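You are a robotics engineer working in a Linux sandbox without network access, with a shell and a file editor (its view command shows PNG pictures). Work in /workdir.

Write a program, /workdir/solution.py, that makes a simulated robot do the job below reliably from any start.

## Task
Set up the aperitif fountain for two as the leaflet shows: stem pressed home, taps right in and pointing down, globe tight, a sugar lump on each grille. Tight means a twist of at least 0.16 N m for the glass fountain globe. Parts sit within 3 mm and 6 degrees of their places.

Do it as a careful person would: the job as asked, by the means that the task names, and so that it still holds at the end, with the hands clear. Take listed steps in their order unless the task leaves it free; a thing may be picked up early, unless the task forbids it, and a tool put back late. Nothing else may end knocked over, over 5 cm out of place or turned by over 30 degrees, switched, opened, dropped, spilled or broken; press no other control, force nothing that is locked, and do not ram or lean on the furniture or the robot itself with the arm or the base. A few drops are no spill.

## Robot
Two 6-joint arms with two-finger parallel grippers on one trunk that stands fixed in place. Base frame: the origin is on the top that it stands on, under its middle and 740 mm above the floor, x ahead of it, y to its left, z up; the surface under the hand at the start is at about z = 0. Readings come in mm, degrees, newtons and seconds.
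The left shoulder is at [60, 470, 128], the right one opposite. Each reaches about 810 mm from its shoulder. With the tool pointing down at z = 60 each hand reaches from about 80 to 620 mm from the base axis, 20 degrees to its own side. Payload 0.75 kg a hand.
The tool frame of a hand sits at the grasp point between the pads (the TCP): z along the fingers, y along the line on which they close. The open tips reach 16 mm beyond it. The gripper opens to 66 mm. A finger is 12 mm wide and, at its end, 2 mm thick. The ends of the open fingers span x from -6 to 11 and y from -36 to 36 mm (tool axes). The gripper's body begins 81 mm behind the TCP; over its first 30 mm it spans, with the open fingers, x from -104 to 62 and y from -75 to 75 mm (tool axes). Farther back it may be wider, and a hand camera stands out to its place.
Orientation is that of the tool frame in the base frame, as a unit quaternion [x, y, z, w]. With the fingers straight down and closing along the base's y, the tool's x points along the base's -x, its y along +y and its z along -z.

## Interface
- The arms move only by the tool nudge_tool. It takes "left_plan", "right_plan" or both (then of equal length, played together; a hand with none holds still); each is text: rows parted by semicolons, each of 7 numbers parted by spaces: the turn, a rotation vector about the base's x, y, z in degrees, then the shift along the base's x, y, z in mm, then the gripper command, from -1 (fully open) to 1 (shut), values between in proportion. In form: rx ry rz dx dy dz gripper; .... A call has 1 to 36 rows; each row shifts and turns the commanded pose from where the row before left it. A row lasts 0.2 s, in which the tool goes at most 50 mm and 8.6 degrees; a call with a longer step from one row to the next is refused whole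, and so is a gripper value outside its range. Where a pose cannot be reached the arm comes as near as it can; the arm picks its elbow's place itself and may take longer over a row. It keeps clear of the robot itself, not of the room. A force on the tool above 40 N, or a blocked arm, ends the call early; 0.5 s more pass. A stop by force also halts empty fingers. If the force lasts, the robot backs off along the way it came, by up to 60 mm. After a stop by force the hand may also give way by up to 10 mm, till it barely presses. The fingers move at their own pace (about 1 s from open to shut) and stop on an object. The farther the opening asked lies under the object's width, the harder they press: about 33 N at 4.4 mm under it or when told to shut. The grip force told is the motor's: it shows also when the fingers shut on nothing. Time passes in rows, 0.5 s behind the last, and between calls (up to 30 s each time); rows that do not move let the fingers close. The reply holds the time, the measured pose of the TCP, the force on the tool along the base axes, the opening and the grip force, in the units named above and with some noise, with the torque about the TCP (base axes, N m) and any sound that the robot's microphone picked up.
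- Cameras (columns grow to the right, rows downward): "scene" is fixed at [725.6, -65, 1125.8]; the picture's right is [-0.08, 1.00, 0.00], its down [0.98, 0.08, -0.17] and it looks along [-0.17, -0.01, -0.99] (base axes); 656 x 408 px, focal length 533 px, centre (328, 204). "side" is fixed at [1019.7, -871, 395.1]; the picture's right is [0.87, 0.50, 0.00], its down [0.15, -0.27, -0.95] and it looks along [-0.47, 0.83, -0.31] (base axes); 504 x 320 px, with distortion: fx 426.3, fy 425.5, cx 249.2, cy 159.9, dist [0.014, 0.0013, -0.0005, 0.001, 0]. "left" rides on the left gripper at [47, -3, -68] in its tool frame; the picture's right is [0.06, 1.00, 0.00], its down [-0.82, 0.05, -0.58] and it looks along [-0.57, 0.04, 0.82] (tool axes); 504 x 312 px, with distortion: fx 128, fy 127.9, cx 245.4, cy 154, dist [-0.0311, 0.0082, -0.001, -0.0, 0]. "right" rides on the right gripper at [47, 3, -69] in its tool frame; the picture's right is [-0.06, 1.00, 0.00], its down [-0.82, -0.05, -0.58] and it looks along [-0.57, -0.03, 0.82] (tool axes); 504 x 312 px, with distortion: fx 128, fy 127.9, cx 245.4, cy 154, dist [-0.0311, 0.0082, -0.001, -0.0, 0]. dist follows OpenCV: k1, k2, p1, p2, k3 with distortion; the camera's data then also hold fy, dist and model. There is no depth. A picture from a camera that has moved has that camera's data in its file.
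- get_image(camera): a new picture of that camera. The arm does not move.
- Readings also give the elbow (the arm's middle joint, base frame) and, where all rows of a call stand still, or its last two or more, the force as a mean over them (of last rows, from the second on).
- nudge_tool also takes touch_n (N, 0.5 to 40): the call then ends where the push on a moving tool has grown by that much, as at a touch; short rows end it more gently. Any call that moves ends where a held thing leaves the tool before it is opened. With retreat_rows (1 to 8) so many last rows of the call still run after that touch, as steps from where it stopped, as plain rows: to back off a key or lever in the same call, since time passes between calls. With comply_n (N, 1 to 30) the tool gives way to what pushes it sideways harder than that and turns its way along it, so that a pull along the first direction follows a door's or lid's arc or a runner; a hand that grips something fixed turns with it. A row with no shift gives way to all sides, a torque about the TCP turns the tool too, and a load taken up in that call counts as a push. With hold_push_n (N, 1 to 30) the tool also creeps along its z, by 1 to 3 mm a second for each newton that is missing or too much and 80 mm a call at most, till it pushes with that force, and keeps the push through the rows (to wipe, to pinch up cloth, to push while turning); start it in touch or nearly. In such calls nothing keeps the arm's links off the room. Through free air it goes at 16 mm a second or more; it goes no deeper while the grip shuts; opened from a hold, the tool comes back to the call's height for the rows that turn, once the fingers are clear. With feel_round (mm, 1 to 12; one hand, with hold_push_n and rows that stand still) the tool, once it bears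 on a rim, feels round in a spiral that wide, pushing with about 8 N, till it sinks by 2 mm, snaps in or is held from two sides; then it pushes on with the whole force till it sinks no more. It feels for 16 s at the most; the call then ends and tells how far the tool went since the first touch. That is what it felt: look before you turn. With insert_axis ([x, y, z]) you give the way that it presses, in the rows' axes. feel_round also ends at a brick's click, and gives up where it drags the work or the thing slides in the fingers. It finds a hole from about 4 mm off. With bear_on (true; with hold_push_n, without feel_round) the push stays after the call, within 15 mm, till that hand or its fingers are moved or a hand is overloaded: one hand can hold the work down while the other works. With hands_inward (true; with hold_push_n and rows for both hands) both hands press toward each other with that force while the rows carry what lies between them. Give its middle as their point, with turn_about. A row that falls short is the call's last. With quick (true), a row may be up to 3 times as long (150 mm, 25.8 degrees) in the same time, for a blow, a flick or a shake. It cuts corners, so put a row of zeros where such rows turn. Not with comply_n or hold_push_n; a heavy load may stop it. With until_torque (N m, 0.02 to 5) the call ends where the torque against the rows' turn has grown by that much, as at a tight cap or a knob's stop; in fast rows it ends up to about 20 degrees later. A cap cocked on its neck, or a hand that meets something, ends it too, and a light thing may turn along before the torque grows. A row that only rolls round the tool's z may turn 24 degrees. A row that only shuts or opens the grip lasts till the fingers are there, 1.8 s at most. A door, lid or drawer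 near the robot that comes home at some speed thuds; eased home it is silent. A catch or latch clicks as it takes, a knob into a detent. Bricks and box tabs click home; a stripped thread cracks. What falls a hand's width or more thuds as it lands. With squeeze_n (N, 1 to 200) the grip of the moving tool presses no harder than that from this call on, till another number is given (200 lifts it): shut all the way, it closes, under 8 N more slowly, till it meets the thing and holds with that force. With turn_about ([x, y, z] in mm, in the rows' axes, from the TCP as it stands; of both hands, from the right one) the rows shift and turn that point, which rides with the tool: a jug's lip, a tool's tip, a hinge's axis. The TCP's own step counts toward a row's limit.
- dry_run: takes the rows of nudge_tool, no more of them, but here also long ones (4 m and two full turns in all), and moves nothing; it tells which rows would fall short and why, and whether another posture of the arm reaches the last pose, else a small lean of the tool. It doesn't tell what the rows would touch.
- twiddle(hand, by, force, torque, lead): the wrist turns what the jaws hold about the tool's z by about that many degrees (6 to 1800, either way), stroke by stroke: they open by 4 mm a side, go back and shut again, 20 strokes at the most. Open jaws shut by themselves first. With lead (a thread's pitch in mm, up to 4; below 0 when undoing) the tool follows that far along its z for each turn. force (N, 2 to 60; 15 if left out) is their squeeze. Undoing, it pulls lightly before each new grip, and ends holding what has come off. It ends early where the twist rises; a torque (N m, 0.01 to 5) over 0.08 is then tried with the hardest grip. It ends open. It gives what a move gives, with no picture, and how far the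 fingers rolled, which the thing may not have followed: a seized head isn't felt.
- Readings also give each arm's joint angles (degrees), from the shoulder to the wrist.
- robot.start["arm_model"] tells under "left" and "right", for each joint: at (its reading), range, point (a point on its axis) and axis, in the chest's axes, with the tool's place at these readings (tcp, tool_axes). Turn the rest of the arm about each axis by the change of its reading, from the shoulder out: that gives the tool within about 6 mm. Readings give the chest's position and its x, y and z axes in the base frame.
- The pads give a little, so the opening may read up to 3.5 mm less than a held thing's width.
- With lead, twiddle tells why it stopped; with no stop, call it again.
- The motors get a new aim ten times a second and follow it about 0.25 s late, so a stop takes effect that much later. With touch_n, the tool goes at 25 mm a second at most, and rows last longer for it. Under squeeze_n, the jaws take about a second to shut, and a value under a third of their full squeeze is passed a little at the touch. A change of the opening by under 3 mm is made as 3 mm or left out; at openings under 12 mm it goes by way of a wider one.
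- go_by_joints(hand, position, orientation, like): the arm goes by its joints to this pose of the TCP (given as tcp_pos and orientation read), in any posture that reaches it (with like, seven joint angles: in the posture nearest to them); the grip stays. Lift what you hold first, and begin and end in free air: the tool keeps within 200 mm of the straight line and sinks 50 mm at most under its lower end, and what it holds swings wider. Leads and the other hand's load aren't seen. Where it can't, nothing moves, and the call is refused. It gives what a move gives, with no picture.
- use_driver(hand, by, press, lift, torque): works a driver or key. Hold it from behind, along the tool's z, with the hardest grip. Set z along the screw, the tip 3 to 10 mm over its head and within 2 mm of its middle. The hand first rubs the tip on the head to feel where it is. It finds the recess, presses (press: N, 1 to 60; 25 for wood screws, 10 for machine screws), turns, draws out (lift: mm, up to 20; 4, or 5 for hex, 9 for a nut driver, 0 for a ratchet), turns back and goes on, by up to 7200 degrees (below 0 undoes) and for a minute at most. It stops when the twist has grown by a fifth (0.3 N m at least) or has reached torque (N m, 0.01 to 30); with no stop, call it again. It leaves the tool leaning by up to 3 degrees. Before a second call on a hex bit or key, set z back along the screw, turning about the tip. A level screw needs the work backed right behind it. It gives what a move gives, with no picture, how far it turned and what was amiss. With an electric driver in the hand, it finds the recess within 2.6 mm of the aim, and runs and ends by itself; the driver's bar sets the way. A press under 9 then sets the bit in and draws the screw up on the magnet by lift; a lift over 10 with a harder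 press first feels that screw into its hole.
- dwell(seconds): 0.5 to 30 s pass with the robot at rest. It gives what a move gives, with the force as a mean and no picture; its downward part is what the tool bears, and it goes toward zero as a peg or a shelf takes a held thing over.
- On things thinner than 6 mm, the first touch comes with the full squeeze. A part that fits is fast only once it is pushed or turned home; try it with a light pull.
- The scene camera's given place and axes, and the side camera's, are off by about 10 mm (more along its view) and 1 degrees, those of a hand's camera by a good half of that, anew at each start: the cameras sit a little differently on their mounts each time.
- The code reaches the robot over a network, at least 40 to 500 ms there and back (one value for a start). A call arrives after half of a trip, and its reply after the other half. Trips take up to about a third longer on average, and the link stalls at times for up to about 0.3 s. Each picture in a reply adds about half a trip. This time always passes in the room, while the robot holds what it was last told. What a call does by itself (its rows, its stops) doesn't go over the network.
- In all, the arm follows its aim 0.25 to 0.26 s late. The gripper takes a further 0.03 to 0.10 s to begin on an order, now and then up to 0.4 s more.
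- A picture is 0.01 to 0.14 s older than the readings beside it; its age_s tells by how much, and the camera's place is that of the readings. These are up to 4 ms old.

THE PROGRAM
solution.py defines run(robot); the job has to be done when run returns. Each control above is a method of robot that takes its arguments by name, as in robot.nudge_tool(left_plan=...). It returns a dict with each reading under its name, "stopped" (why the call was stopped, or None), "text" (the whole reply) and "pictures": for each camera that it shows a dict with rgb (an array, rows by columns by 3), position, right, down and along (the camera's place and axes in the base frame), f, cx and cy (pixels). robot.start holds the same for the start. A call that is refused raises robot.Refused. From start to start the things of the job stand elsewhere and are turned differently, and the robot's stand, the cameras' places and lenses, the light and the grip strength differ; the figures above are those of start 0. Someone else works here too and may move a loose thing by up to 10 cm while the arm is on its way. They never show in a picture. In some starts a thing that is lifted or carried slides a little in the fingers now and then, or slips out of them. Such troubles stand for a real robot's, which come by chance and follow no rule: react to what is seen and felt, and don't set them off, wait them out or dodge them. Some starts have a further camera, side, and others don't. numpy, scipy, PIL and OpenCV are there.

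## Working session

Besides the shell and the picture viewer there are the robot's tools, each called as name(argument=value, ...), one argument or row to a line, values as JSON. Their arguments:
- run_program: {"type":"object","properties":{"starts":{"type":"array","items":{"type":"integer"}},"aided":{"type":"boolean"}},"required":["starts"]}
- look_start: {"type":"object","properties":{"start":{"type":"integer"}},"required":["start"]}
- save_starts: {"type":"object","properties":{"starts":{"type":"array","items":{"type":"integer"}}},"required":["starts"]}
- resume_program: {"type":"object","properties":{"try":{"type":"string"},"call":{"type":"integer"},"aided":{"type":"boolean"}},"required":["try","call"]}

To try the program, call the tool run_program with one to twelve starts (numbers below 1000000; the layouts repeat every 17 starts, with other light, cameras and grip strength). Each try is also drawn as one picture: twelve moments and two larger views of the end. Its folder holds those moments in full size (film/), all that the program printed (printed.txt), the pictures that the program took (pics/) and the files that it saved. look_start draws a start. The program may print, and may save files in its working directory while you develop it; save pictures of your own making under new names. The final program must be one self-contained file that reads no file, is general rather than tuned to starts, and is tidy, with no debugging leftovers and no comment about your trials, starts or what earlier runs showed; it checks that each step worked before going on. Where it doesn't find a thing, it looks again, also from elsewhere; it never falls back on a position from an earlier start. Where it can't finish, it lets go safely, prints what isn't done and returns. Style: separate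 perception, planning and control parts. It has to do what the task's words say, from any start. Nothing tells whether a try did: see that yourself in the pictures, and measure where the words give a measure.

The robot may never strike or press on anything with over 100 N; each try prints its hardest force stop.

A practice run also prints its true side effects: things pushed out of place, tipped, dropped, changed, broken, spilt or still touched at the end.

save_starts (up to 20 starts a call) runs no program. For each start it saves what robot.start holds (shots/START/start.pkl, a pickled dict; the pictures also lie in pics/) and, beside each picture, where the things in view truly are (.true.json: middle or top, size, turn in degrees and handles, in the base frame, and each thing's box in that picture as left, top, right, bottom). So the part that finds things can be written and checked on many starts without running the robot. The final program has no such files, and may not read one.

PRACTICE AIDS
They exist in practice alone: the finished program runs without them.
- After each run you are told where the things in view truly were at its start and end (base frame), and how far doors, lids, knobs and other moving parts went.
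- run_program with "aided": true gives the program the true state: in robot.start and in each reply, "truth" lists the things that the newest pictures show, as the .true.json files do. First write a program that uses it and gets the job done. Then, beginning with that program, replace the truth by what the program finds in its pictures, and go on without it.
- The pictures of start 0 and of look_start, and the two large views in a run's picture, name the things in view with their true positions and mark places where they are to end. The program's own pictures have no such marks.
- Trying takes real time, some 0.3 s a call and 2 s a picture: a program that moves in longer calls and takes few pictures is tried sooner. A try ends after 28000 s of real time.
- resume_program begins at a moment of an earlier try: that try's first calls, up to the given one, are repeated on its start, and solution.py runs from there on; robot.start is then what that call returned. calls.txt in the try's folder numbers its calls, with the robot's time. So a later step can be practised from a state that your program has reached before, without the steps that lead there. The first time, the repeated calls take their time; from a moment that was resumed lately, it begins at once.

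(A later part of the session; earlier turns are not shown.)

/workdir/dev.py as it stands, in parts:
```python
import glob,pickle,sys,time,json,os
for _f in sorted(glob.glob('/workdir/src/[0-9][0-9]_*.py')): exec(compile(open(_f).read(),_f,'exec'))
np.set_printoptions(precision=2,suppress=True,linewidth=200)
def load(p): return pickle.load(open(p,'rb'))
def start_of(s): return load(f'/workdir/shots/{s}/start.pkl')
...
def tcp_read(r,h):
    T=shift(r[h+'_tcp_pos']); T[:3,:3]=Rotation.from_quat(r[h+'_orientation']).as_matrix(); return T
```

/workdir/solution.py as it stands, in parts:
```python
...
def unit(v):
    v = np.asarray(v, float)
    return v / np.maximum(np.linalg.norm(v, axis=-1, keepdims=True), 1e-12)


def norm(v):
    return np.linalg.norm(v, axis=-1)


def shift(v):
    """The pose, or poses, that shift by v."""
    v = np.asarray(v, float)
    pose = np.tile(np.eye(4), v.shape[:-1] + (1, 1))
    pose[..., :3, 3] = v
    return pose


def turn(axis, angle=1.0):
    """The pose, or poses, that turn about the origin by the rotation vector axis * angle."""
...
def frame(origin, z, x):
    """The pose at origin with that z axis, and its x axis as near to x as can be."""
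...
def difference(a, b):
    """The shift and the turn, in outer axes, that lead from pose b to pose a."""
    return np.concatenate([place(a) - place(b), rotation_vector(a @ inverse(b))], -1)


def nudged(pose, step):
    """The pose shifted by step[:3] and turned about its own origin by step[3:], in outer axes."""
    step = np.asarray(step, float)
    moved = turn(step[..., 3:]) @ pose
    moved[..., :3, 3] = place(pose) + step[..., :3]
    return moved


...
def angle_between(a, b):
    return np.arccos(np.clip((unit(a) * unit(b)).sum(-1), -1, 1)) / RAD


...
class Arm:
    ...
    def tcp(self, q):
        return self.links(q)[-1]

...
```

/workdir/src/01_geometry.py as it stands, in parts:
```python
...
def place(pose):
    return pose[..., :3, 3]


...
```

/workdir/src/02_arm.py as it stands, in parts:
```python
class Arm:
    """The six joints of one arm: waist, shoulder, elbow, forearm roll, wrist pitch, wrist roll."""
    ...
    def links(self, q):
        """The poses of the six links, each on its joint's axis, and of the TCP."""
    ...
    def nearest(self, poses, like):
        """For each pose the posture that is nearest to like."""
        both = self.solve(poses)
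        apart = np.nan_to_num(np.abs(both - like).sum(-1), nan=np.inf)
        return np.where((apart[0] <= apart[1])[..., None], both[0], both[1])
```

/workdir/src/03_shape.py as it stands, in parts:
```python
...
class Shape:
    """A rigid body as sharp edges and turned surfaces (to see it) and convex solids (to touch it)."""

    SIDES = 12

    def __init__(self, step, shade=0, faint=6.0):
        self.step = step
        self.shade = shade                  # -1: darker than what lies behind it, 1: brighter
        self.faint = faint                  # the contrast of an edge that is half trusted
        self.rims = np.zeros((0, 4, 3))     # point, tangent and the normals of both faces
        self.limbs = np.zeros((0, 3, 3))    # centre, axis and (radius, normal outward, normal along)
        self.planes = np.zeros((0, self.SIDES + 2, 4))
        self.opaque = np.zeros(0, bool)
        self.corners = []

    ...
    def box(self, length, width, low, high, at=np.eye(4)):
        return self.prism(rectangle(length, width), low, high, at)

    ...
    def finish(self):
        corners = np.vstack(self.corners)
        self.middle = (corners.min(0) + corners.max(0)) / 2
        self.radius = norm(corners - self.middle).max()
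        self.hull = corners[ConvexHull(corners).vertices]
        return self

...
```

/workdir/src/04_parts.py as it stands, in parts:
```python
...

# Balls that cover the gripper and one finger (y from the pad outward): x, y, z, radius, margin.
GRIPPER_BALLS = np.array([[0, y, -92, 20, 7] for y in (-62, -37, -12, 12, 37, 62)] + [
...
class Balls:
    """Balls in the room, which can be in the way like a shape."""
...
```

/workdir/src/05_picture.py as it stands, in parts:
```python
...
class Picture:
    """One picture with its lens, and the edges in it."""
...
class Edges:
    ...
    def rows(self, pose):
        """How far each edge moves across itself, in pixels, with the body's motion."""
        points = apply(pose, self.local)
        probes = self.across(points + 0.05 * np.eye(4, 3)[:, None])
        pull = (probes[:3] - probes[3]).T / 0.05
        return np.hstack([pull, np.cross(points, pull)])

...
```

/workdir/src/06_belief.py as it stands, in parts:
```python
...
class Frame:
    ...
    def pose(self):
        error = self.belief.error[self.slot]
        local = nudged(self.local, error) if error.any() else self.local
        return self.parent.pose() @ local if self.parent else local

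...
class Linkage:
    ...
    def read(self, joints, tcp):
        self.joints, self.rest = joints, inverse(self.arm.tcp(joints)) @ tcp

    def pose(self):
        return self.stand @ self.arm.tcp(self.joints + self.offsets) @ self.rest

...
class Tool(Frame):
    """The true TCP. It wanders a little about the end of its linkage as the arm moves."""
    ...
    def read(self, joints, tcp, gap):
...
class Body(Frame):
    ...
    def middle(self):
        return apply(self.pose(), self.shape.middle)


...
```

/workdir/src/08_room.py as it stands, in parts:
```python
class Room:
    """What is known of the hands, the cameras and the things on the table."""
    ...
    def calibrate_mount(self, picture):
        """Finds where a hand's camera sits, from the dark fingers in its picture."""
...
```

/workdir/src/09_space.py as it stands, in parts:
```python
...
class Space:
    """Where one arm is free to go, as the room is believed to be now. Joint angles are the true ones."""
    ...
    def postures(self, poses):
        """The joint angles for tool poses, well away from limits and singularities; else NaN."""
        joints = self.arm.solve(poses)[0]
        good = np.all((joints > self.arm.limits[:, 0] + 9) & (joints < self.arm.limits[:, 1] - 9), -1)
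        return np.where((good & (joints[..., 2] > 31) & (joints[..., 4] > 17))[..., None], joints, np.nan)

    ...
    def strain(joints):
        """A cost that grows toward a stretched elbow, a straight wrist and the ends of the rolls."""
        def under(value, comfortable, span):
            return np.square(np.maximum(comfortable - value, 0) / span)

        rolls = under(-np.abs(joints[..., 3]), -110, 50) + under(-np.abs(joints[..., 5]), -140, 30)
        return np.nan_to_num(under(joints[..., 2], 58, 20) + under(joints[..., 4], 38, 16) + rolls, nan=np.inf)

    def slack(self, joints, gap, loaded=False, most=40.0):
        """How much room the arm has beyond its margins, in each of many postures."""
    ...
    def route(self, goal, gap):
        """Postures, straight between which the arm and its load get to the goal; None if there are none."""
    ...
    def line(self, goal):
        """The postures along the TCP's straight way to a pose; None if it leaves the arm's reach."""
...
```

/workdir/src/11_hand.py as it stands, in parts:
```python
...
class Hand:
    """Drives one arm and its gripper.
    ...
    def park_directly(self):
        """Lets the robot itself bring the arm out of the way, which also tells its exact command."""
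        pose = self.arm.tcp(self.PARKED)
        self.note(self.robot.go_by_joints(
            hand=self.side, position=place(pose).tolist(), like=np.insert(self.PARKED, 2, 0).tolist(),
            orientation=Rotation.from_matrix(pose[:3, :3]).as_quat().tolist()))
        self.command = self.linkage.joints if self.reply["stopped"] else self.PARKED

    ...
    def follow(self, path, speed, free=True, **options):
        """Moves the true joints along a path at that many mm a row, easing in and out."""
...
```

```bash
cd /workdir; mkdir -p exp; sed -i 's/self\.SIDES/self.FACETS/g; s/^    SIDES = 12/    FACETS = 12/' src/03_shape.py
cat >> src/09_space.py <<'E'

    def views(self, point, reach):
        """Postures in which the hand's camera sees a point from that far, and the directions it looks in."""
        tilts = [(0, 0)] + list(itertools.product((18, 34, 50, 66), range(0, 360, 30)))
        turns = np.array([turn(Z, bearing) @ turn(Y, 180 - tilt) @ turn(Z, roll)
                          for tilt, bearing in tilts for roll in range(0, 360, 30)])
        aim = unit([-0.22, 0, 1])
        joints = self.postures(shift(point) @ turns @ shift(-EYE - reach * aim))
        good = self.slack(joints, Tool.OPEN, True) > 12
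        return joints[good], turns[good, :3, :3] @ aim
E
sed -i 's/^# Balls that cover the gripper/EYE = np.array([47, 0, -68])    # about where the camera sits, in the tool'"'"'s axes\n\n# Balls that cover the gripper/' src/04_parts.py
cat > build.sh <<'E'
#!/bin/bash
# ./build.sh [dev files...] -> solution.py
cd /workdir; cat $(ls src/[0-9][0-9]_*.py | LC_ALL=C sort) "$@" > solution.py; python3 -m py_compile solution.py && wc -l solution.py
E
chmod +x build.sh
cat > exp/common.py <<'E'

import pickle,time,traceback
np.set_printoptions(precision=2,suppress=True,linewidth=200)
def things_of(e): return e['truth'] if isinstance(e['truth'],list) else e['truth']['things']
E
cat > exp/gather.py <<'E'

def run(robot):
    log=[]; moves=[]
    try: gather(robot,log,moves)
    except Exception: traceback.print_exc()
    pickle.dump((log,moves),open('log.pkl','wb'))
def gather(robot,log,moves):
    room=Room(robot.start); hands={s:Hand(robot,room,s) for s in SIDES}
    send0=Hand.send
    def send(self,c,**o):
        a=self.linkage.joints; r=send0(self,c,**o); moves.append((self.side,a,np.array(c),self.linkage.joints,r,self.learned.copy()))
        if r: print('STOP',r)
        return r
    Hand.send=send
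    def shot(cam):
        r=robot.get_image(camera=cam); return Picture(cam,r['pictures'][cam]),r
    for h in hands.values(): h.park_directly()
    for s in SIDES:
        P,r=shot(s); m0=room.cameras[s].local; print(s,room.calibrate_mount(P),difference(room.cameras[s].local,m0))
    P,r=shot('scene'); T=[t for t in things_of(r) if 'size' in t]; parts=[]
    for t in T:
        n=t['name']; pose=shift(np.array(t['centre'])*[1,1,0])@turn(Z,t['yaw'])
        if n.startswith('board'): room.add(BOARD,pose,[1,1,.1,.05,.05,.6]); room.clutter.append((Shape(50).box(230,200,0,32).finish(),pose))
        elif 'plinth' in n: room.add(PLINTH,pose,[1,1,.1,.05,.05,.6])
        elif 'leaflet' in n: room.add(LEAFLET,pose@turn(Z,-90)@shift(96*X),[1,1,.1,.05,.05,.6])
        else: parts.append(t); room.clutter.append((Balls(np.array([t['centre']]),np.array([min(max(t['size'])/2+3,60)])),np.eye(4)))
    room.clutter.append((Balls(np.array([[326,-526,0]]),np.array([140])),np.eye(4)))
    room.see(P); print([(b.kind.name,b.match) for b in room.bodies]); log.append(dict(cam='scene',tag='scene',pic=r['pictures']['scene'],pose=P.pose,truth=T))
    def visit(s,q,t,tag):
        h=hands[s]; path=Space(room,s).route(q,66)
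        if path is None: print('no route'); return
        h.follow(path,40); miss=difference(h.tool.pose(),Space(room,s).arm.tcp(q))
        P,r=shot(s); before=h.tool.pose(); room.see(P)
        print(tag,s,'miss',miss[:3].round(1),'corr',difference(h.tool.pose(),before).round(1),[None if b.match is None else round(b.match,2) for b in room.bodies])
        log.append(dict(cam=s,tag=tag,pic=r['pictures'][s],pose=P.pose,tool=h.tool.pose(),thing=t,truth=things_of(r),r=h.reply,bodies=[(b.kind.name,b.pose()) for b in room.bodies]))
    for s in SIDES:
        h=hands[s]; sg=1 if s=='left' else -1
        board=[b for b in room.bodies if b.kind is BOARD and b.pose()[1,3]*sg>0][0]
        todo=[(dict(centre=board.middle(),name='board',size=[290]),260,4)]
        for t in parts:
            n=t['name'].split()[-1]
            if t['centre'][1]*sg>0: todo.append((t,dict(stem=135,globe=160,glass=135,tap=105,key=95,lump=95,grille=110)[n],dict(stem=7,globe=7,glass=4,tap=5,key=4,lump=1,grille=3)[n]))
        for t,reach,count in todo:
            seen=[]
            for k in range(count):
                sp=Space(room,s); q,d=sp.views(np.array(t['centre'],float),reach)
                if not len(q): print('no view',t['name']); break
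                cost=sp.strain(q)+norm(q-sp.joints)/150
                for e in seen: cost=cost+6*np.exp(-(angle_between(d,e)/35)**2)
                if not seen: cost=cost+angle_between(d,-Z)/15
                i=cost.argmin(); seen.append(d[i]); visit(s,q[i],t,t['name'].split()[-1])
        print('offsets',h.linkage.values)
        sp=Space(room,s); goal=frame([470,sg*20,190],[0.3,-sg*0.7,-0.65],-Z); h.follow(sp.route(sp.postures(goal),66),40)
        rng=np.random.default_rng(1)
        for k in range(5):
            g=nudged(goal,np.r_[rng.normal(0,4,3),0,0,0]); out=[]
            for i in range(4):
                h.follow(Space(room,s).line(g),10); out.append(difference(h.tool.pose(),g)[:3].round(1))
            print('settle',*out)
        h.follow(Space(room,s).route(Hand.PARKED,66),40)
E
./build.sh exp/common.py exp/gather.py; sed -i "s#sorted(glob.glob('/workdir/src/\[0-9\]\[0-9\]_\*.py'))#sorted(glob.glob('/workdir/src/[0-9][0-9]_*.py'))#" dev.py; ls src
```

```text
1198 solution.py
01_geometry.py
02_arm.py
03_shape.py
04_parts.py
04_parts2.py
05_picture.py
06_belief.py
08_room.py
09_space.py
11_hand.py
kin0.py
```

run_program(
  starts=[3],
  aided=true,
)

```text
start 3: the program ran to its end; ended at 263 s after 113 calls; force stops 0; side effects: none; picture: runs/009_start3/film.png
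truly, at the start (base frame, mm): marble fountain plinth middle [447.0, 36.0, 19.0], turned -12.0 degrees; aperitif glass middle [512.0, -185.0, 49.0], turned 60.0 degrees; sugar grille middle [639.0, -171.0, 16.0], turned 79.0 degrees; sugar lump middle [595.0, -369.0, 14.0], turned 131.0 degrees; brass fountain tap middle [537.0, -297.0, 28.0], turned -90.0 degrees; black tap key middle [516.0, -478.0, 8.0], turned -10.0 degrees; aperitif glass middle [493.0, 183.0, 49.0], turned 4.0 degrees; sugar grille middle [618.0, 289.0, 16.0], turned 176.0 degrees; sugar lump middle [589.0, 454.0, 11.0], turned 140.0 degrees; brass fountain tap middle [484.0, 411.0, 18.0], turned -60.0 degrees; black tap key middle [577.0, 334.0, 16.0], turned 103.0 degrees; fountain stem middle [404.0, 315.0, 20.0], turned 100.0 degrees; glass fountain globe middle [391.0, -180.0, 60.0], turned 124.0 degrees; striped t-shirt middle [326.0, -576.0, 31.0], its own corners (two of the hem, then the upper outer ends) [[292.0, -548.0, 2.0], [350.0, -559.0, 1.0], [412.0, -544.0, 1.0], [278.0, -613.0, 1.0]], the middle of its top edge [390.0, -595.0, 19.0], 20% lying open; aperitif fountain leaflet middle [193.0, -32.0, 133.0], turned 91.0 degrees; board with fountain stem middle [514.0, 305.0, 15.0], turned 87.0 degrees
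truly, at the end (base frame, mm): marble fountain plinth middle [447.0, 36.0, 19.0], turned -12.0 degrees; aperitif glass middle [512.0, -185.0, 49.0], turned 60.0 degrees; sugar grille middle [639.0, -171.0, 16.0], turned 79.0 degrees; sugar lump middle [595.0, -369.0, 14.0], turned 131.0 degrees; brass fountain tap middle [537.0, -297.0, 28.0], turned -90.0 degrees; black tap key middle [516.0, -478.0, 8.0], turned -10.0 degrees; aperitif glass middle [493.0, 183.0, 49.0], turned 4.0 degrees; sugar grille middle [618.0, 289.0, 16.0], turned 176.0 degrees; sugar lump middle [589.0, 454.0, 11.0], turned 140.0 degrees; brass fountain tap middle [484.0, 411.0, 18.0], turned -60.0 degrees; black tap key middle [577.0, 334.0, 16.0], turned 103.0 degrees; fountain stem middle [404.0, 315.0, 20.0], turned 100.0 degrees; glass fountain globe middle [391.0, -180.0, 60.0], turned 124.0 degrees; striped t-shirt middle [326.0, -576.0, 31.0], its own corners (two of the hem, then the upper outer ends) [[292.0, -548.0, 2.0], [350.0, -559.0, 1.0], [412.0, -544.0, 1.0], [278.0, -613.0, 1.0]], the middle of its top edge [390.0, -595.0, 19.0], 20% lying open; board with fountain globe middle [512.0, -305.0, 15.0], turned 90.0 degrees; board with fountain stem middle [514.0, 305.0, 15.0], turned 87.0 degrees
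ss [-0.9 -1.3 -1.1] corr [0. 0. 0. 0. 0. 0.] [None, np.float64(0.4), None]
board right miss [0.3 3.2 2.6] corr [-4.6  0.3 -0.9 -0.   0.6  0.2] [np.float64(0.51), np.float64(0.64), np.float64(0.35)]
board right miss [-1.7 -1.3 -1.5] corr [ 0.6 -0.7 -0.9 -0.3  0.7  0.3] [np.float64(0.51), np.float64(0.72), np.float64(0.58)]
glass right miss [-0.3 -2.9  0.1] corr [ 0.1  0.2 -1.1 -0.5 -0.  -0. ] [np.float64(0.33), np.float64(0.71), np.float64(0.51)]
glass right miss [ 0.7  0.7 -1.4] corr [-0.3  0.6 -0.2 -0.1  0.3  0. ] [np.float64(0.56), np.float64(0.74), np.float64(0.62)]
glass right miss [-1.   1.2 -0.2] corr [ 1.3 -0.8 -0.6  0.2 -0.2 -0.1] [None, np.float64(0.53), None]
glass right miss [2.8 0.8 3. ] corr [-1.1  1.5  0.2 -0.2  0.2  0.1] [np.float64(0.58), np.float64(0.59), np.float64(0.64)]
no view sugar grille
no view sugar lump
no view brass fountain tap
key right miss [-0.2 -2.4 -1.3] corr [ 0.6 -0.4  0.8 -0.1 -0.1 -0.1] [None, np.float64(0.48), None]
key right miss [-3.   0.2 -1.6] corr [-0.4 -0.5  0.3 -0.2 -0.1  0. ] [np.float64(0.38), np.float64(0.53), None]
key right miss [ 0.  -0.7  0.1] corr [ 0.  -0.5 -0.3 -0.2  0.   0.1] [None, np.float64(0.73), np.float64(0.63)]
key right miss [-1.4  0.5 -2.8] corr [ 0.2  0.  -0.5 -0.1 -0.2 -0.2] [None, np.float64(0.86), None]
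globe right miss [-0.9  2.2  4. ] corr [-1.   0.3  0.2  0.1  0.1  0. ] [None, np.float64(0.58), None]
globe right miss [-0.  -2.6  3.1] corr [-0.4 -1.4 -2.   0.1 -0.1 -0.1] [np.float64(0.66), np.float64(0.6), None]
globe right miss [-1.6 -0.5 -5.7] corr [ 0.2  1.2 -0.2 -0.1 -0.   0.2] [np.float64(0.62), np.float64(0.57), None]
globe right miss [ 2.2 -0.6  0.1] corr [ 0.3  0.  -0.1 -0.1 -0.1 -0.1] [np.float64(0.53), np.float64(0.43), np.float64(0.34)]
globe right miss [-0.  -0.4  2.6] corr [ 0.  0.  0. -0. -0. -0.] [None, np.float64(0.44), None]
globe right miss [1.3 2.3 5.3] corr [-0.2 -0.9 -1.6  0.2  0.1 -0.3] [np.float64(0.62), np.float64(0.5), np.float64(0.49)]
globe right miss [ 0.7 -0.  -0.4] corr [ 0.3  0.4  0.9 -0.1 -0.   0.1] [None, np.float64(0.66), None]
offsets [ 0.85  0.13  0.1  -3.37 -0.58  3.33 -2.22  4.98  1.04]
settle [ 1.3 -0.   0.3] [-1.2  1.3  1.1] [-0.7 -1.  -2.2] [ 1.1 -0.8 -1.2]
settle [ 1.4  0.6 -0.6] [ 0.1 -0.3  0. ] [-1.5  1.1 -0.4] [-0.1 -1.3 -1.9]
settle [-0.5  0.9 -0.3] [ 0.6 -0.3  0.9] [-0.5 -0.2  1.3] [ 0.1 -0.9 -2.3]
settle [-0.3 -0.3 -0.7] [0.2 0.7 2.5] [-1.1  1.7  1. ] [-0.7  0.1 -1.2]
settle [0.4 0.8 1.2] [-0.6 -0.3 -0.2] [-0.9 -0.5 -0.3] [ 0.5 -0.  -0.8]
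```

```bash
cd /workdir; sed 's/np.float64//g' runs/009_start3/printed.txt | head -56 | cut -c1-150
```

```text
left True [ 0.22 -0.97 10.04 -0.26 -0.3   0.24]
right True [ 4.43 -2.56 -6.25  0.57 -0.1   0.13]
[('plinth', (0.7026300253155363)), ('board', (0.7005545463874288)), ('board', (0.7303517828004683))]
board left miss [-0.1 -0.3 -0.8] corr [ 1.3 -2.   4.5 -2.2 -4.2 -1.4] [None, None, (0.76)]
board left miss [ 0.4 -0.2 -0.5] corr [-0.9 -1.  -0.6  0.2  0.3 -0.1] [None, None, (0.61)]
board left miss [-0.5  0.1 -1.3] corr [-0.8 -1.  -1.1  0.   0.1  0.1] [(0.5), (0.51), (0.53)]
board left miss [-0.5 -0.4 -2.1] corr [-1.8 -0.5 -0.4  0.4  0.4  0.2] [(0.46), (0.51), (0.66)]
glass left miss [-0.9 -2.   3. ] corr [ 1.2  1.2  0.1  0.2 -0.1 -0.2] [(0.65), None, (0.7)]
glass left miss [-0.8  0.4 -0.4] corr [ 1.1  1.6 -0.4  0.4  0.2  0.4] [(0.84), None, (0.4)]
glass left miss [-3.2  1.  -3.7] corr [-0.8 -0.8 -0.8  0.1 -0.2 -0.1] [(0.61), (0.45), (0.88)]
glass left miss [-0.4  0.8 -1.6] corr [-0.7 -0.1 -0.9  0.  -0.  -0.1] [(0.58), (0.61), (0.86)]
no view sugar grille
lump left miss [-1.5 -1.   0.1] corr [ 0.5 -0.7  0.2 -0.  -0.   0.1] [None, None, (0.81)]
no view brass fountain tap
no view black tap key
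no view fountain stem
offsets [ -0.55  -0.05   0.23   1.74  -3.65  -3.38 -11.84   0.45   1.54]
settle [-2.1  0.2 -0.5] [ 1.8  0.5 -0.4] [-0.2  0.6 -1.8] [-1.4 -0.  -1.4]
settle [-0.1 -0.9  1.6] [-0.3 -0.8  0.5] [-1.7 -0.1 -1.7] [ 0.3 -0.6  0.1]
settle [0.3 0.  1.2] [ 0.9 -0.4 -0.4] [1.7 0.3 2.7] [-0.4 -0.1  0.2]
settle [-1.7  0.8 -3.5] [ 1.2  1.1 -0.9] [ 0.6 -0.8  4.1] [ 0.3 -0.9  0.2]
settle [ 1.   1.  -1.1] [ 0.5  0.8 -0.8] [-1.4 -1.   2.4] [ 0.1 -0.1  0.8]
board right miss [ 0.7  0.9 -0.1] corr [ 0.1  1.5 -2.1 -3.1  0.1 -2.1] [None, (0.75), None]
board right miss [-0.9 -1.3 -1.1] corr [0. 0. 0. 0. 0. 0.] [None, (0.4), None]
board right miss [0.3 3.2 2.6] corr [-4.6  0.3 -0.9 -0.   0.6  0.2] [(0.51), (0.64), (0.35)]
board right miss [-1.7 -1.3 -1.5] corr [ 0.6 -0.7 -0.9 -0.3  0.7  0.3] [(0.51), (0.72), (0.58)]
glass right miss [-0.3 -2.9  0.1] corr [ 0.1  0.2 -1.1 -0.5 -0.  -0. ] [(0.33), (0.71), (0.51)]
glass right miss [ 0.7  0.7 -1.4] corr [-0.3  0.6 -0.2 -0.1  0.3  0. ] [(0.56), (0.74), (0.62)]
glass right miss [-1.   1.2 -0.2] corr [ 1.3 -0.8 -0.6  0.2 -0.2 -0.1] [None, (0.53), None]
glass right miss [2.8 0.8 3. ] corr [-1.1  1.5  0.2 -0.2  0.2  0.1] [(0.58), (0.59), (0.64)]
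no view sugar grille
no view sugar lump
no view brass fountain tap
key right miss [-0.2 -2.4 -1.3] corr [ 0.6 -0.4  0.8 -0.1 -0.1 -0.1] [None, (0.48), None]
key right miss [-3.   0.2 -1.6] corr [-0.4 -0.5  0.3 -0.2 -0.1  0. ] [(0.38), (0.53), None]
key right miss [ 0.  -0.7  0.1] corr [ 0.  -0.5 -0.3 -0.2  0.   0.1] [None, (0.73), (0.63)]
key right miss [-1.4  0.5 -2.8] corr [ 0.2  0.  -0.5 -0.1 -0.2 -0.2] [None, (0.86), None]
globe right miss [-0.9  2.2  4. ] corr [-1.   0.3  0.2  0.1  0.1  0. ] [None, (0.58), None]
globe right miss [-0.  -2.6  3.1] corr [-0.4 -1.4 -2.   0.1 -0.1 -0.1] [(0.66), (0.6), None]
globe right miss [-1.6 -0.5 -5.7] corr [ 0.2  1.2 -0.2 -0.1 -0.   0.2] [(0.62), (0.57), None]
globe right miss [ 2.2 -0.6  0.1] corr [ 0.3  0.  -0.1 -0.1 -0.1 -0.1] [(0.53), (0.43), (0.34)]
globe right miss [-0.  -0.4  2.6] corr [ 0.  0.  0. -0. -0. -0.] [None, (0.44), None]
globe right miss [1.3 2.3 5.3] corr [-0.2 -0.9 -1.6  0.2  0.1 -0.3] [(0.62), (0.5), (0.49)]
globe right miss [ 0.7 -0.  -0.4] corr [ 0.3  0.4  0.9 -0.1 -0.   0.1] [None, (0.66), None]
offsets [ 0.85  0.13  0.1  -3.37 -0.58  3.33 -2.22  4.98  1.04]
settle [ 1.3 -0.   0.3] [-1.2  1.3  1.1] [-0.7 -1.  -2.2] [ 1.1 -0.8 -1.2]
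settle [ 1.4  0.6 -0.6] [ 0.1 -0.3  0. ] [-1.5  1.1 -0.4] [-0.1 -1.3 -1.9]
settle [-0.5  0.9 -0.3] [ 0.6 -0.3  0.9] [-0.5 -0.2  1.3] [ 0.1 -0.9 -2.3]
settle [-0.3 -0.3 -0.7] [0.2 0.7 2.5] [-1.1  1.7  1. ] [-0.7  0.1 -1.2]
settle [0.4 0.8 1.2] [-0.6 -0.3 -0.2] [-0.9 -0.5 -0.3] [ 0.5 -0.  -0.8]
```

```bash
cd /workdir; cat > t1.py <<'E'
exec(open('/workdir/dev.py').read())
log,moves=load('runs/009_start3/log.pkl')
s0=start_of(3)
np.set_printoptions(precision=2,suppress=True,linewidth=200,sign=' ')
prev=None
for m in moves:
    side,a,c,b,r,le=m
    if len(c)<=3 and side=='left' and prev is not None:
        print(' | '.join('%5.2f %5.2f %5.2f'%(c[-1][j]-prev[j],b[j]-a[j],c[-1][j]-b[j]) for j in (0,1,2,3,4)))
    prev=c[-1]
print(b)
# regression of leads on long moves
for side in SIDES:
    arm=Arm(s0,side); rows=[]
    for m in moves:
        if m[0]==side and len(m[2])>3:
            a,c,b=m[1:4]; _,_,e,_,w,_,t=arm.links(b); o=turn(Z,arm.sense*b[0])[:3,0]; lv=(np.array([place(e),place(w),place(t)])-arm.shoulder)@o/1000
            rows.append(np.r_[np.sign(c[-1]-c[-3])*(np.abs(c[-1]-c[-3])>0.5),c[-1]-b,lv])
    R=np.array(rows)
    for j in range(6):
        for s in(-1,1):
            k=R[:,j]==s; y=R[k,6+j]
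            if j in(1,2):
                A=np.c_[np.ones(k.sum()),R[k,13]-(R[k,12] if j==2 else 0)]; x=np.linalg.lstsq(A,y,rcond=None)[0]; print(side,j,s,k.sum(),x,(y-A@x).std().round(2),end='; ')
            else: print(side,j,s,k.sum(),'%.2f %.2f'%(y.mean(),y.std()),end='; ')
        print()
E
python3 t1.py
```

```text
-0.74 -0.39 -0.12 | -0.42 -0.51 -2.71 |  0.63  0.73  0.27 |  0.13  0.44  0.22 |  1.05  0.62 -0.05
-0.01 -0.09 -0.03 |  2.66  0.22 -0.26 | -1.43 -0.23 -0.93 | -0.81 -0.54 -0.05 | -0.92 -0.68 -0.28
 0.35 -0.02  0.34 | -2.58  0.01 -2.86 |  1.34  0.08  0.33 |  0.51  0.33  0.13 |  0.41  0.62 -0.49
 0.11  0.24  0.21 | -0.16 -0.19 -2.83 |  0.08  0.13  0.29 | -0.31 -0.64  0.46 | -0.46 -0.23 -0.72
 0.32  0.45  0.08 | -1.04 -1.01 -2.86 |  1.58  1.27  0.60 |  0.65  0.37  0.74 | -0.93 -0.83 -0.82
-0.19  0.01 -0.12 | -0.03 -0.07 -2.82 |  0.33  0.29  0.64 |  0.20  0.21  0.73 | -0.17 -0.23 -0.75
-0.11 -0.01 -0.21 |  0.17 -0.11 -2.54 |  0.05  0.59  0.10 |  0.09  0.47  0.35 |  0.36 -0.19 -0.21
-0.08 -0.08 -0.21 |  2.41  0.17 -0.30 | -1.55 -0.50 -0.95 | -0.45 -0.03 -0.07 |  0.27  0.01  0.06
-0.13 -0.11 -0.22 |  0.63  0.43 -0.10 | -1.10 -0.78 -1.27 | -0.54 -0.40 -0.21 |  0.70  0.11  0.65
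-0.01 -0.10 -0.14 |  0.18  0.51 -0.44 | -0.25 -0.83 -0.69 | -0.24 -0.29 -0.16 |  0.47  1.08  0.03
 0.30  0.01  0.15 | -2.74 -0.46 -2.72 |  1.40  0.55  0.16 |  0.66  0.24  0.26 | -1.38 -1.02 -0.33
 0.07  0.11  0.11 |  2.46 -0.07 -0.20 |  0.00  0.42 -0.26 | -0.29  0.16 -0.19 |  0.81 -0.00  0.49
-0.35 -0.10 -0.14 |  0.97  1.00 -0.23 | -2.27 -1.54 -0.99 | -0.76 -0.80 -0.15 |  1.10  1.39  0.19
 0.09 -0.01 -0.05 | -1.97  0.01 -2.20 | -0.35 -0.28 -1.06 | -0.14 -0.54  0.25 | -0.81 -0.45 -0.17
 0.09 -0.01  0.05 | -0.56 -0.16 -2.60 |  0.06 -0.29 -0.71 |  0.74  0.88  0.11 |  0.47  0.09  0.20
 0.09  0.09  0.05 |  2.48  0.28 -0.40 |  0.83 -0.00  0.13 | -0.23 -0.38  0.26 | -0.46  0.05 -0.31
 0.33  0.19  0.19 | -2.72 -0.35 -2.78 |  1.70  1.60  0.23 |  0.51  0.42  0.35 | -1.16 -0.92 -0.55
 0.15  0.03  0.31 | -0.13 -0.19 -2.71 |  0.10  0.32  0.01 |  0.07  0.37  0.04 | -0.22 -0.41 -0.36
 0.09  0.13  0.27 |  1.74 -0.09 -0.89 | -1.31 -0.48 -0.82 | -0.17 -0.05 -0.08 |  0.76  0.64 -0.24
-0.48  0.00 -0.21 |  0.61  0.01 -0.30 |  1.05  0.32 -0.09 | -0.18 -0.46  0.21 | -0.50 -0.63 -0.12
[ -0.85 -19.93  99.3    3.67  90.58  -3.84]
left 0 -1 2 -0.18 0.03; left 0 1 8 0.22 0.08; 
left 1 -1 2 [ 0.19 -6.25] 0.0; left 1 1 9 [ 0.01 -0.48] 0.09; 
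left 2 -1 4 [-0.37 -1.74] 0.12; left 2 1 6 [ 0.55 -1.28] 0.13; 
left 3 -1 8 -0.19 0.34; left 3 1 3 0.50 0.09; 
left 4 -1 5 -0.21 0.16; left 4 1 6 0.37 0.11; 
left 5 -1 4 -0.31 0.21; left 5 1 6 0.28 0.07; 
right 0 -1 7 -0.10 0.07; right 0 1 11 0.11 0.09; 
right 1 -1 4 [ 0.45 -5.51] 0.32; right 1 1 14 [ 0.72 -1.45] 0.23; 
right 2 -1 5 [  3.05 -13.53] 0.19; right 2 1 14 [-0.03 -0.37] 0.23; 
right 3 -1 11 -0.50 0.28; right 3 1 9 0.37 0.24; 
right 4 -1 7 -0.48 0.26; right 4 1 9 0.43 0.22; 
right 5 -1 11 -0.29 0.39; right 5 1 10 0.34 0.19; 
```

```bash
cd /workdir; cat > t1.py <<'E'
exec(open('/workdir/dev.py').read())
L=load('/workdir/runs/008_start2/log.pkl'); arm=Arm(start_of(2),'left')
np.set_printoptions(precision=2,suppress=True,linewidth=200,sign=' ',floatmode='fixed')
n=0
for i,(tag,q,r) in enumerate(L):
    if tag=='go': n+=1
    if n==2 and tag in('j1','j2','j4'):
        m=np.delete(r['left_joint angles'],2); f=arm.nearest(tcp_read(r,'left'),m); print(tag,q[int(tag[1])].round(2),q-m,q-f,r['left_contact_force'])
E
python3 t1.py
```

```text
j1 38.0 [ 0.10 -0.40 -0.50  0.10 -0.10  0.00] [ 0.12 -0.52 -0.34  0.12 -0.27  0.06] [-5.1, 1.0, -1.4]
j1 37.7 [ 0.10 -0.80 -0.60 -0.10  0.10  0.20] [ 0.10 -0.88 -0.47 -0.15  0.05  0.16] [3.5, 0.3, 1.0]
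j1 37.4 [ 0.10 -1.10 -0.70 -0.10  0.10  0.20] [ 0.09 -1.15 -0.61 -0.19  0.16  0.23] [-1.4, 0.4, -0.4]
j1 37.1 [ 0.00 -1.40 -0.50  0.30 -0.20 -0.10] [ 0.06 -1.41 -0.52  0.31 -0.13 -0.09] [-3.4, 0.3, -2.3]
j1 36.8 [ 0.00 -1.70 -0.40  0.30  0.10 -0.10] [ 0.05 -1.78 -0.28  0.26 -0.01 -0.11] [4.0, 0.9, 1.8]
j1 36.5 [ 0.00 -2.00 -0.40  0.30 -0.20 -0.10] [ 0.02 -2.08 -0.24  0.40 -0.25 -0.27] [-2.4, 0.4, -2.0]
j1 36.2 [ 0.00 -2.30 -0.40  0.30  0.00 -0.20] [ 0.02 -2.42 -0.08  0.38 -0.21 -0.40] [5.8, -0.5, 1.8]
j1 35.9 [ 0.00 -2.50 -0.40  0.30 -0.20 -0.20] [-0.02 -2.61 -0.28  0.46 -0.16 -0.31] [-0.1, -0.3, -1.6]
j1 35.6 [ 0.00 -2.80 -0.30  0.40 -0.20 -0.30] [ 0.01 -2.91 -0.19  0.39 -0.21 -0.42] [5.7, 0.3, 0.3]
j1 35.3 [ 0.00 -3.10  0.00  0.60 -0.50 -0.50] [-0.02 -3.11  0.12  0.68 -0.48 -0.61] [-0.6, 0.8, -1.5]
j1 35.0 [ 0.00 -2.80 -0.40  0.10  0.10 -0.20] [ 0.00 -2.79 -0.46  0.01  0.18 -0.23] [9.0, -1.2, 1.6]
j1 34.7 [ 0.00 -3.00 -0.40  0.10 -0.20 -0.30] [-0.01 -3.06 -0.42  0.04 -0.13 -0.33] [-0.7, 0.5, -1.5]
j1 34.4 [ 0.00 -2.90 -0.40  0.10 -0.20 -0.30] [ 0.01 -3.07 -0.11  0.02 -0.29 -0.31] [4.3, -0.2, 0.5]
j1 32.0 [-0.10 -2.90 -0.30  0.50 -0.30 -0.50] [ 0.00 -2.92 -0.30  0.42 -0.21 -0.41] [2.9, -0.4, 0.3]
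j1 32.6 [-0.10 -2.20 -0.40  0.60  0.00 -0.50] [-0.09 -2.33 -0.10  0.75 -0.15 -0.65] [4.4, -0.8, 0.8]
j1 33.2 [-0.10 -1.60 -0.10  0.20 -0.40  0.00] [-0.08 -1.53 -0.13  0.17 -0.34 -0.03] [-4.0, 0.3, -1.9]
j1 33.8 [-0.10 -1.00 -0.10 -0.10 -0.40  0.10] [-0.06 -0.90 -0.20 -0.16 -0.24  0.12] [-2.5, 0.6, 0.1]
j1 34.4 [-0.10 -0.40 -0.20  0.10  0.10  0.00] [-0.07 -0.39 -0.26  0.16  0.19  0.04] [-1.6, -0.7, 0.4]
j1 35.0 [ 0.00 -0.20 -0.20 -0.20 -0.20  0.10] [-0.06 -0.25 -0.14 -0.00 -0.15 -0.02] [0.3, -0.2, 0.2]
j2 53.0 [ 0.00 -0.30 -0.40 -0.30 -0.10  0.50] [-0.00 -0.30 -0.45 -0.24  0.04  0.36] [0.9, -0.2, 1.6]
j2 52.7 [ 0.00 -0.30 -0.90 -0.30 -0.30  0.30] [ 0.06 -0.38 -0.84 -0.34 -0.28  0.30] [-7.1, 0.2, -2.2]
j2 52.4 [ 0.00 -0.40 -1.10  0.20 -0.20 -0.10] [ 0.04 -0.39 -1.00  0.15 -0.16 -0.14] [-7.3, 0.7, -1.8]
j2 52.1 [ 0.00 -0.50 -0.60  0.10 -0.40 -0.10] [ 0.06 -0.52 -0.56  0.05 -0.30 -0.20] [-3.3, 0.4, -0.2]
j2 51.8 [ 0.00 -0.50 -0.50  0.10 -0.30 -0.10] [-0.00 -0.50 -0.47  0.23 -0.29 -0.32] [-7.0, 0.3, -2.8]
j2 51.5 [ 0.00 -0.50 -0.60 -0.10 -0.30  0.00] [ 0.02 -0.56 -0.50 -0.01 -0.38 -0.16] [-6.4, 0.5, -3.1]
j2 51.2 [ 0.00 -0.60 -0.30  0.10 -0.50  0.00] [ 0.04 -0.70 -0.15  0.10 -0.53 -0.13] [-6.6, -0.1, -1.3]
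j2 50.9 [ 0.00 -0.60 -0.30 -0.10 -0.40  0.20] [ 0.06 -0.67 -0.24 -0.12 -0.39  0.05] [-6.1, 1.0, -1.5]
j2 50.6 [ 0.10 -0.70 -0.50 -0.40 -0.50  0.30] [ 0.09 -0.66 -0.47 -0.33 -0.43  0.22] [-2.5, 0.5, 0.4]
j2 50.3 [ 0.10 -0.70 -0.20 -0.20 -0.50  0.30] [ 0.11 -0.72 -0.22 -0.15 -0.44  0.15] [-1.0, -0.2, 1.3]
j2 50.0 [ 0.10 -0.70 -0.60 -0.20  0.00  0.40] [ 0.14 -0.76 -0.51 -0.30 -0.06  0.32] [1.9, 0.1, 1.1]
j2 49.7 [ 0.10 -0.70 -0.90 -0.30 -0.10  0.40] [ 0.12 -0.69 -0.98 -0.33  0.03  0.38] [-6.1, 0.4, -2.1]
j2 49.4 [ 0.10 -0.70 -0.30  0.00 -0.60  0.00] [ 0.12 -0.78 -0.21 -0.11 -0.58 -0.03] [-5.1, 0.0, -1.2]
j2 47.0 [ 0.10 -0.70 -0.10 -0.20 -0.50  0.30] [ 0.13 -0.71  0.02 -0.17 -0.58  0.28] [-7.0, -0.1, -2.8]
j2 47.6 [ 0.10 -0.80  0.50  0.30 -0.60 -0.20] [ 0.16 -0.75  0.48  0.16 -0.50 -0.10] [-0.1, 0.1, 1.8]
j2 48.2 [ 0.10 -0.80  0.30  0.00 -0.40  0.10] [ 0.11 -0.86  0.51  0.14 -0.46 -0.16] [-3.7, 1.1, -0.8]
j2 48.8 [ 0.10 -0.90  0.50  0.20 -0.80 -0.10] [ 0.17 -1.08  0.75  0.13 -0.94 -0.16] [-6.4, -0.6, -1.8]
j2 49.4 [ 0.10 -1.00  0.50 -0.20 -0.60  0.10] [ 0.15 -1.09  0.74 -0.23 -0.66  0.05] [2.1, -0.4, 1.4]
j2 50.0 [ 0.10 -1.00  0.40 -0.20 -0.60  0.20] [ 0.16 -1.12  0.59 -0.21 -0.72  0.07] [1.7, -0.5, 1.6]
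j4 53.0 [ 0.10 -1.10 -0.60 -0.10 -0.10  0.20] [ 0.14 -1.17 -0.46 -0.09 -0.14  0.07] [-2.7, -0.1, -2.7]
j4 52.7 [ 0.10 -1.10 -0.40 -0.10 -0.60  0.20] [ 0.13 -1.15 -0.33 -0.10 -0.65  0.24] [-5.9, 0.9, -1.4]
j4 52.4 [ 0.10 -1.10 -0.30 -0.10 -0.40  0.20] [ 0.09 -1.07 -0.39  0.07 -0.30  0.04] [-1.4, 0.9, 0.3]
j4 52.1 [ 0.10 -1.10 -0.60 -0.10 -0.10  0.10] [ 0.12 -1.17 -0.60 -0.12 -0.00  0.08] [4.7, -0.2, 2.0]
j4 51.8 [ 0.10 -1.10 -0.70 -0.20 -0.20  0.20] [ 0.13 -1.22 -0.53 -0.29 -0.23  0.30] [2.2, -0.7, 0.8]
j4 51.5 [ 0.10 -1.10 -0.70 -0.20 -0.40  0.30] [ 0.13 -1.20 -0.52 -0.22 -0.53  0.14] [-5.1, 1.0, -2.0]
j4 51.2 [ 0.10 -1.10 -0.60 -0.20 -0.40  0.10] [ 0.13 -1.17 -0.51 -0.27 -0.33  0.12] [-0.5, -0.3, 0.0]
j4 50.6 [ 0.10 -1.10 -0.50 -0.10 -0.20  0.10] [ 0.13 -1.21 -0.39 -0.11 -0.21 -0.06] [3.4, 0.5, 2.6]
j4 50.0 [ 0.10 -1.10 -0.60 -0.40 -0.30  0.50] [ 0.11 -1.14 -0.52 -0.33 -0.32  0.38] [-1.2, -0.3, 0.6]
j4 47.0 [ 0.10 -1.10 -0.60 -0.20 -0.20  0.30] [ 0.08 -1.10 -0.62 -0.11 -0.02  0.13] [2.5, -0.1, 1.4]
j4 47.6 [ 0.10 -1.10 -0.60  0.10  0.50  0.20] [ 0.11 -1.16 -0.55  0.13  0.56  0.21] [-0.2, -0.2, -0.7]
j4 48.2 [ 0.10 -1.10 -0.60 -0.10  0.30  0.20] [ 0.08 -1.14 -0.54 -0.04  0.25  0.02] [-1.9, 1.5, -0.6]
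j4 48.8 [ 0.10 -1.10 -0.60 -0.20  0.10  0.20] [ 0.07 -1.23 -0.36 -0.12 -0.01  0.08] [-4.1, 1.0, -1.1]
j4 50.0 [ 0.10 -1.10 -0.70  0.00  0.20  0.10] [ 0.11 -1.16 -0.68 -0.08  0.24  0.10] [-1.5, -0.5, -1.0]
```

```bash
cd /workdir; cat > exp/jit.py <<'E'

def run(robot):
    room=Room(robot.start); h=Hand(robot,room,'left'); h.park_directly(); log=[]
    sp=Space(room,'left'); goal=frame([470,200,250],[0.6,-0.4,-0.65],-Z); h.follow([sp.postures(goal)],40)
    def go(tag,plan,n,**o):
        for i in range(n):
            r=robot.nudge_tool(left_plan=plan(i) if callable(plan) else plan,**o); log.append((tag,r))
    row=lambda *a:' '.join('%.4f'%x for x in a)+' -1'
    z=row(0,0,0,0,0,0)
    go('zero',z,8)
    go('zero3','; '.join([z]*3),5)
    go('tiny',lambda i:row(0,0,0,0.01*(-1)**i,0,0),8)
    go('tiny+zeros',lambda i:'; '.join([row(0,0,0,0.01*(-1)**i,0,0),z,z,z]),8)
    go('y0.3',row(0,0,0,0,0.3,0),16)
    go('y0.3slow','; '.join([row(0,0,0,0,0.1,0)]*3),10)
    go('x0.5',row(0,0,0,0.5,0,0),16)
    go('y+-5',lambda i:row(0,0,0,0,5*(-1)**i,0),10)
    go('y+-5z',lambda i:'; '.join([row(0,0,0,0,5*(-1)**i,0),z,z,z]),10)
    go('touch',row(0,0,0,0,0.3,0),8,touch_n=30)
    pickle.dump(log,open('log.pkl','wb'))
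E
./build.sh exp/common.py exp/jit.py
```

```text
1158 solution.py
```

run_program(
  starts=[2],
  aided=true,
)

```text
start 2: the program ran to its end; ended at 136 s after 101 calls; force stops 0; side effects: none; picture: runs/010_start2/film.png
truly, at the start (base frame, mm): marble fountain plinth middle [533.0, -24.0, 19.0], turned -144.0 degrees; aperitif glass middle [542.0, -211.0, 49.0], turned 144.0 degrees; sugar grille middle [641.0, -307.0, 16.0], turned -99.0 degrees; sugar lump middle [580.0, -426.0, 14.0], turned 151.0 degrees; brass fountain tap middle [557.0, -352.0, 18.0], turned 135.0 degrees; black tap key middle [493.0, -433.0, 23.0], turned -171.0 degrees; aperitif glass middle [605.0, 466.0, 46.0], turned -137.0 degrees; sugar grille middle [605.0, 276.0, 16.0], turned 3.0 degrees; sugar lump middle [607.0, 390.0, 14.0], turned 90.0 degrees; brass fountain tap middle [462.0, 368.0, 18.0], turned -58.0 degrees; black tap key middle [660.0, 359.0, 15.0], turned 16.0 degrees; fountain stem middle [361.0, 328.0, 19.0], turned -93.0 degrees; glass fountain globe middle [412.0, -268.0, 60.0], turned 82.0 degrees; aperitif fountain leaflet middle [167.0, -105.0, 133.0], turned 88.0 degrees; board with fountain globe middle [537.0, -311.0, 15.0], turned 90.0 degrees
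truly, at the end (base frame, mm): marble fountain plinth middle [533.0, -24.0, 19.0], turned -144.0 degrees; aperitif glass middle [542.0, -211.0, 49.0], turned 144.0 degrees; sugar grille middle [641.0, -307.0, 16.0], turned -99.0 degrees; sugar lump middle [580.0, -426.0, 14.0], turned 151.0 degrees; brass fountain tap middle [557.0, -352.0, 18.0], turned 135.0 degrees; black tap key middle [493.0, -433.0, 23.0], turned -171.0 degrees; aperitif glass middle [605.0, 466.0, 46.0], turned -137.0 degrees; sugar grille middle [605.0, 276.0, 16.0], turned 3.0 degrees; sugar lump middle [607.0, 390.0, 14.0], turned 90.0 degrees; brass fountain tap middle [462.0, 368.0, 18.0], turned -58.0 degrees; black tap key middle [660.0, 359.0, 15.0], turned 16.0 degrees; fountain stem middle [361.0, 328.0, 19.0], turned -93.0 degrees; glass fountain globe middle [412.0, -268.0, 60.0], turned 82.0 degrees; aperitif fountain leaflet middle [167.0, -105.0, 133.0], turned 88.0 degrees; board with fountain stem middle [512.0, 305.0, 15.0], turned 90.0 degrees; board with fountain globe middle [537.0, -311.0, 15.0], turned 90.0 degrees
```

```bash
cd /workdir; cat > t1.py <<'E'
exec(open('/workdir/dev.py').read())
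L=load('/workdir/runs/010_start2/log.pkl')
import itertools
p0=np.array(L[0][1]['left_tcp_pos']); q0=np.delete(L[0][1]['left_joint angles'],2)
for tag,g in itertools.groupby(L,lambda e:e[0]):
    g=[e[1] for e in g]; print(tag,'dt',round((g[-1]['t']-g[0]['t'])/(len(g)-1),2))
    P=np.array([r['left_tcp_pos'] for r in g])-p0; Q=np.array([np.delete(r['left_joint angles'],2) for r in g])-q0
    for n,v in zip('xyz',P.T): print('  ',n,' '.join('%.1f'%a for a in v))
    if tag in('zero','tiny','y0.3'):
        for n,v in enumerate(Q.T): print('  q',n,' '.join('%.1f'%a for a in v))
E
python3 t1.py
```

```text
zero dt 1.16
   x 0.0 0.0 -0.3 -0.4 -0.3 -0.4 -0.4 -0.4
   y 0.0 -0.1 -0.2 -0.3 0.0 -0.1 -0.1 -0.3
   z 0.0 -0.3 -0.7 -1.0 -1.3 -1.6 -1.8 -1.7
  q 0 0.0 0.0 0.0 0.0 0.0 0.0 0.0 0.1
  q 1 0.0 0.0 0.1 0.1 0.1 0.1 0.1 0.1
  q 2 0.0 0.0 0.0 0.1 0.1 0.1 0.1 0.1
  q 3 0.0 0.0 0.0 0.0 0.0 0.0 0.0 0.0
  q 4 0.0 0.0 0.0 -0.1 -0.1 -0.1 -0.1 -0.1
  q 5 0.0 0.0 -0.1 -0.1 -0.1 -0.1 -0.1 -0.1
zero3 dt 1.55
   x -0.4 -0.4 -0.5 -0.5 -0.5
   y -0.3 -0.4 -0.3 -0.4 -0.4
   z -2.0 -2.2 -2.6 -2.8 -3.0
tiny dt 1.13
   x -0.5 -0.4 -0.3 -0.3 -0.3 -0.3 -0.3 -0.2
   y -0.5 -0.5 -0.5 -0.5 -0.6 -0.6 -0.6 -0.9
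   z -3.1 -3.0 -3.1 -3.2 -3.3 -3.4 -3.5 -3.7
  q 0 0.1 0.1 0.1 0.1 0.1 0.1 0.1 0.1
  q 1 0.2 0.3 0.3 0.3 0.3 0.3 0.3 0.3
  q 2 0.2 0.2 0.2 0.2 0.2 0.2 0.2 0.2
  q 3 0.0 0.0 0.0 0.0 0.0 0.0 0.0 0.0
  q 4 -0.2 -0.2 -0.2 -0.2 -0.2 -0.2 -0.2 -0.2
  q 5 -0.1 -0.1 -0.1 -0.1 -0.1 -0.1 -0.1 -0.1
tiny+zeros dt 1.76
   x -0.2 -0.2 -0.2 -0.1 -0.1 -0.4 -0.4 -0.4
   y -0.9 -0.9 -1.0 -1.0 -1.0 -1.0 -1.1 -1.1
   z -3.8 -3.9 -4.0 -4.1 -4.2 -4.5 -4.6 -4.7
y0.3 dt 1.15
   x -0.4 -0.4 -0.4 -0.4 -0.4 -0.5 -0.5 0.1 0.0 0.0 0.0 0.0 0.0 0.2 0.4 0.4
   y -1.1 -1.1 -1.1 -0.8 -0.8 -0.9 -0.7 -0.5 -0.4 -0.3 -0.2 -0.1 0.3 0.7 1.2 1.8
   z -4.8 -4.9 -5.0 -5.0 -5.1 -5.2 -5.5 -5.7 -5.9 -6.0 -6.1 -6.2 -6.3 -6.5 -6.6 -6.8
  q 0 0.1 0.1 0.1 0.1 0.1 0.1 0.1 0.0 -0.1 -0.1 -0.1 -0.1 -0.1 -0.2 -0.3 -0.4
  q 1 0.4 0.4 0.4 0.4 0.4 0.4 0.4 0.4 0.4 0.4 0.4 0.4 0.4 0.4 0.4 0.4
  q 2 0.2 0.2 0.3 0.3 0.3 0.3 0.3 0.4 0.4 0.4 0.4 0.4 0.4 0.5 0.5 0.5
  q 3 0.0 0.0 0.0 0.0 0.0 0.1 0.1 0.3 0.3 0.3 0.3 0.3 0.3 0.6 0.7 0.8
  q 4 -0.2 -0.2 -0.2 -0.2 -0.2 -0.2 -0.2 -0.2 -0.2 -0.3 -0.3 -0.3 -0.2 -0.2 -0.2 -0.2
  q 5 -0.1 -0.1 -0.1 -0.1 -0.1 -0.4 -0.4 -0.6 -0.7 -0.7 -0.7 -0.7 -0.7 -1.0 -1.2 -1.3
y0.3slow dt 1.54
   x 0.4 0.4 0.4 0.3 0.5 0.4 0.5 0.5 0.5 0.7
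   y 2.0 2.4 2.5 2.6 3.0 3.1 3.5 4.1 4.2 4.5
   z -7.1 -7.0 -7.1 -7.3 -7.6 -7.8 -7.9 -8.4 -8.6 -8.4
x0.5 dt 1.15
   x 0.7 0.7 0.8 1.2 1.4 1.5 1.6 1.8 2.1 2.9 3.1 3.4 3.6 4.5 4.8 5.0
   y 4.7 4.8 5.0 5.6 5.7 5.6 5.9 6.0 5.8 6.4 6.3 6.2 6.2 6.7 6.6 6.5
   z -8.5 -8.5 -8.5 -8.3 -8.0 -7.8 -7.7 -7.4 -7.2 -5.8 -5.5 -4.6 -4.4 -4.0 -4.4 -4.1
y+-5 dt 1.18
   x 7.1 6.5 7.6 6.6 6.7 6.4 7.6 6.6 7.6 6.9
   y 9.8 8.3 9.8 8.2 9.3 7.6 9.5 7.8 9.4 7.7
   z -4.2 -4.0 -3.7 -3.8 -3.8 -4.5 -4.1 -4.3 -4.1 -4.2
y+-5z dt 1.72
   x 7.6 6.6 7.7 7.3 8.3 7.2 8.3 7.0 7.7 7.0
   y 9.5 7.7 9.7 8.2 10.0 8.1 9.6 7.6 9.4 7.9
   z -4.0 -4.3 -4.4 -4.7 -4.6 -4.5 -4.4 -4.9 -4.6 -4.8
touch dt 1.16
   x 7.0 7.1 7.1 7.2 7.1 7.1 7.2 7.2
   y 7.9 7.8 7.8 7.8 7.6 7.6 7.6 7.7
   z -4.8 -4.7 -4.7 -4.7 -4.7 -4.8 -4.8 -4.9
```

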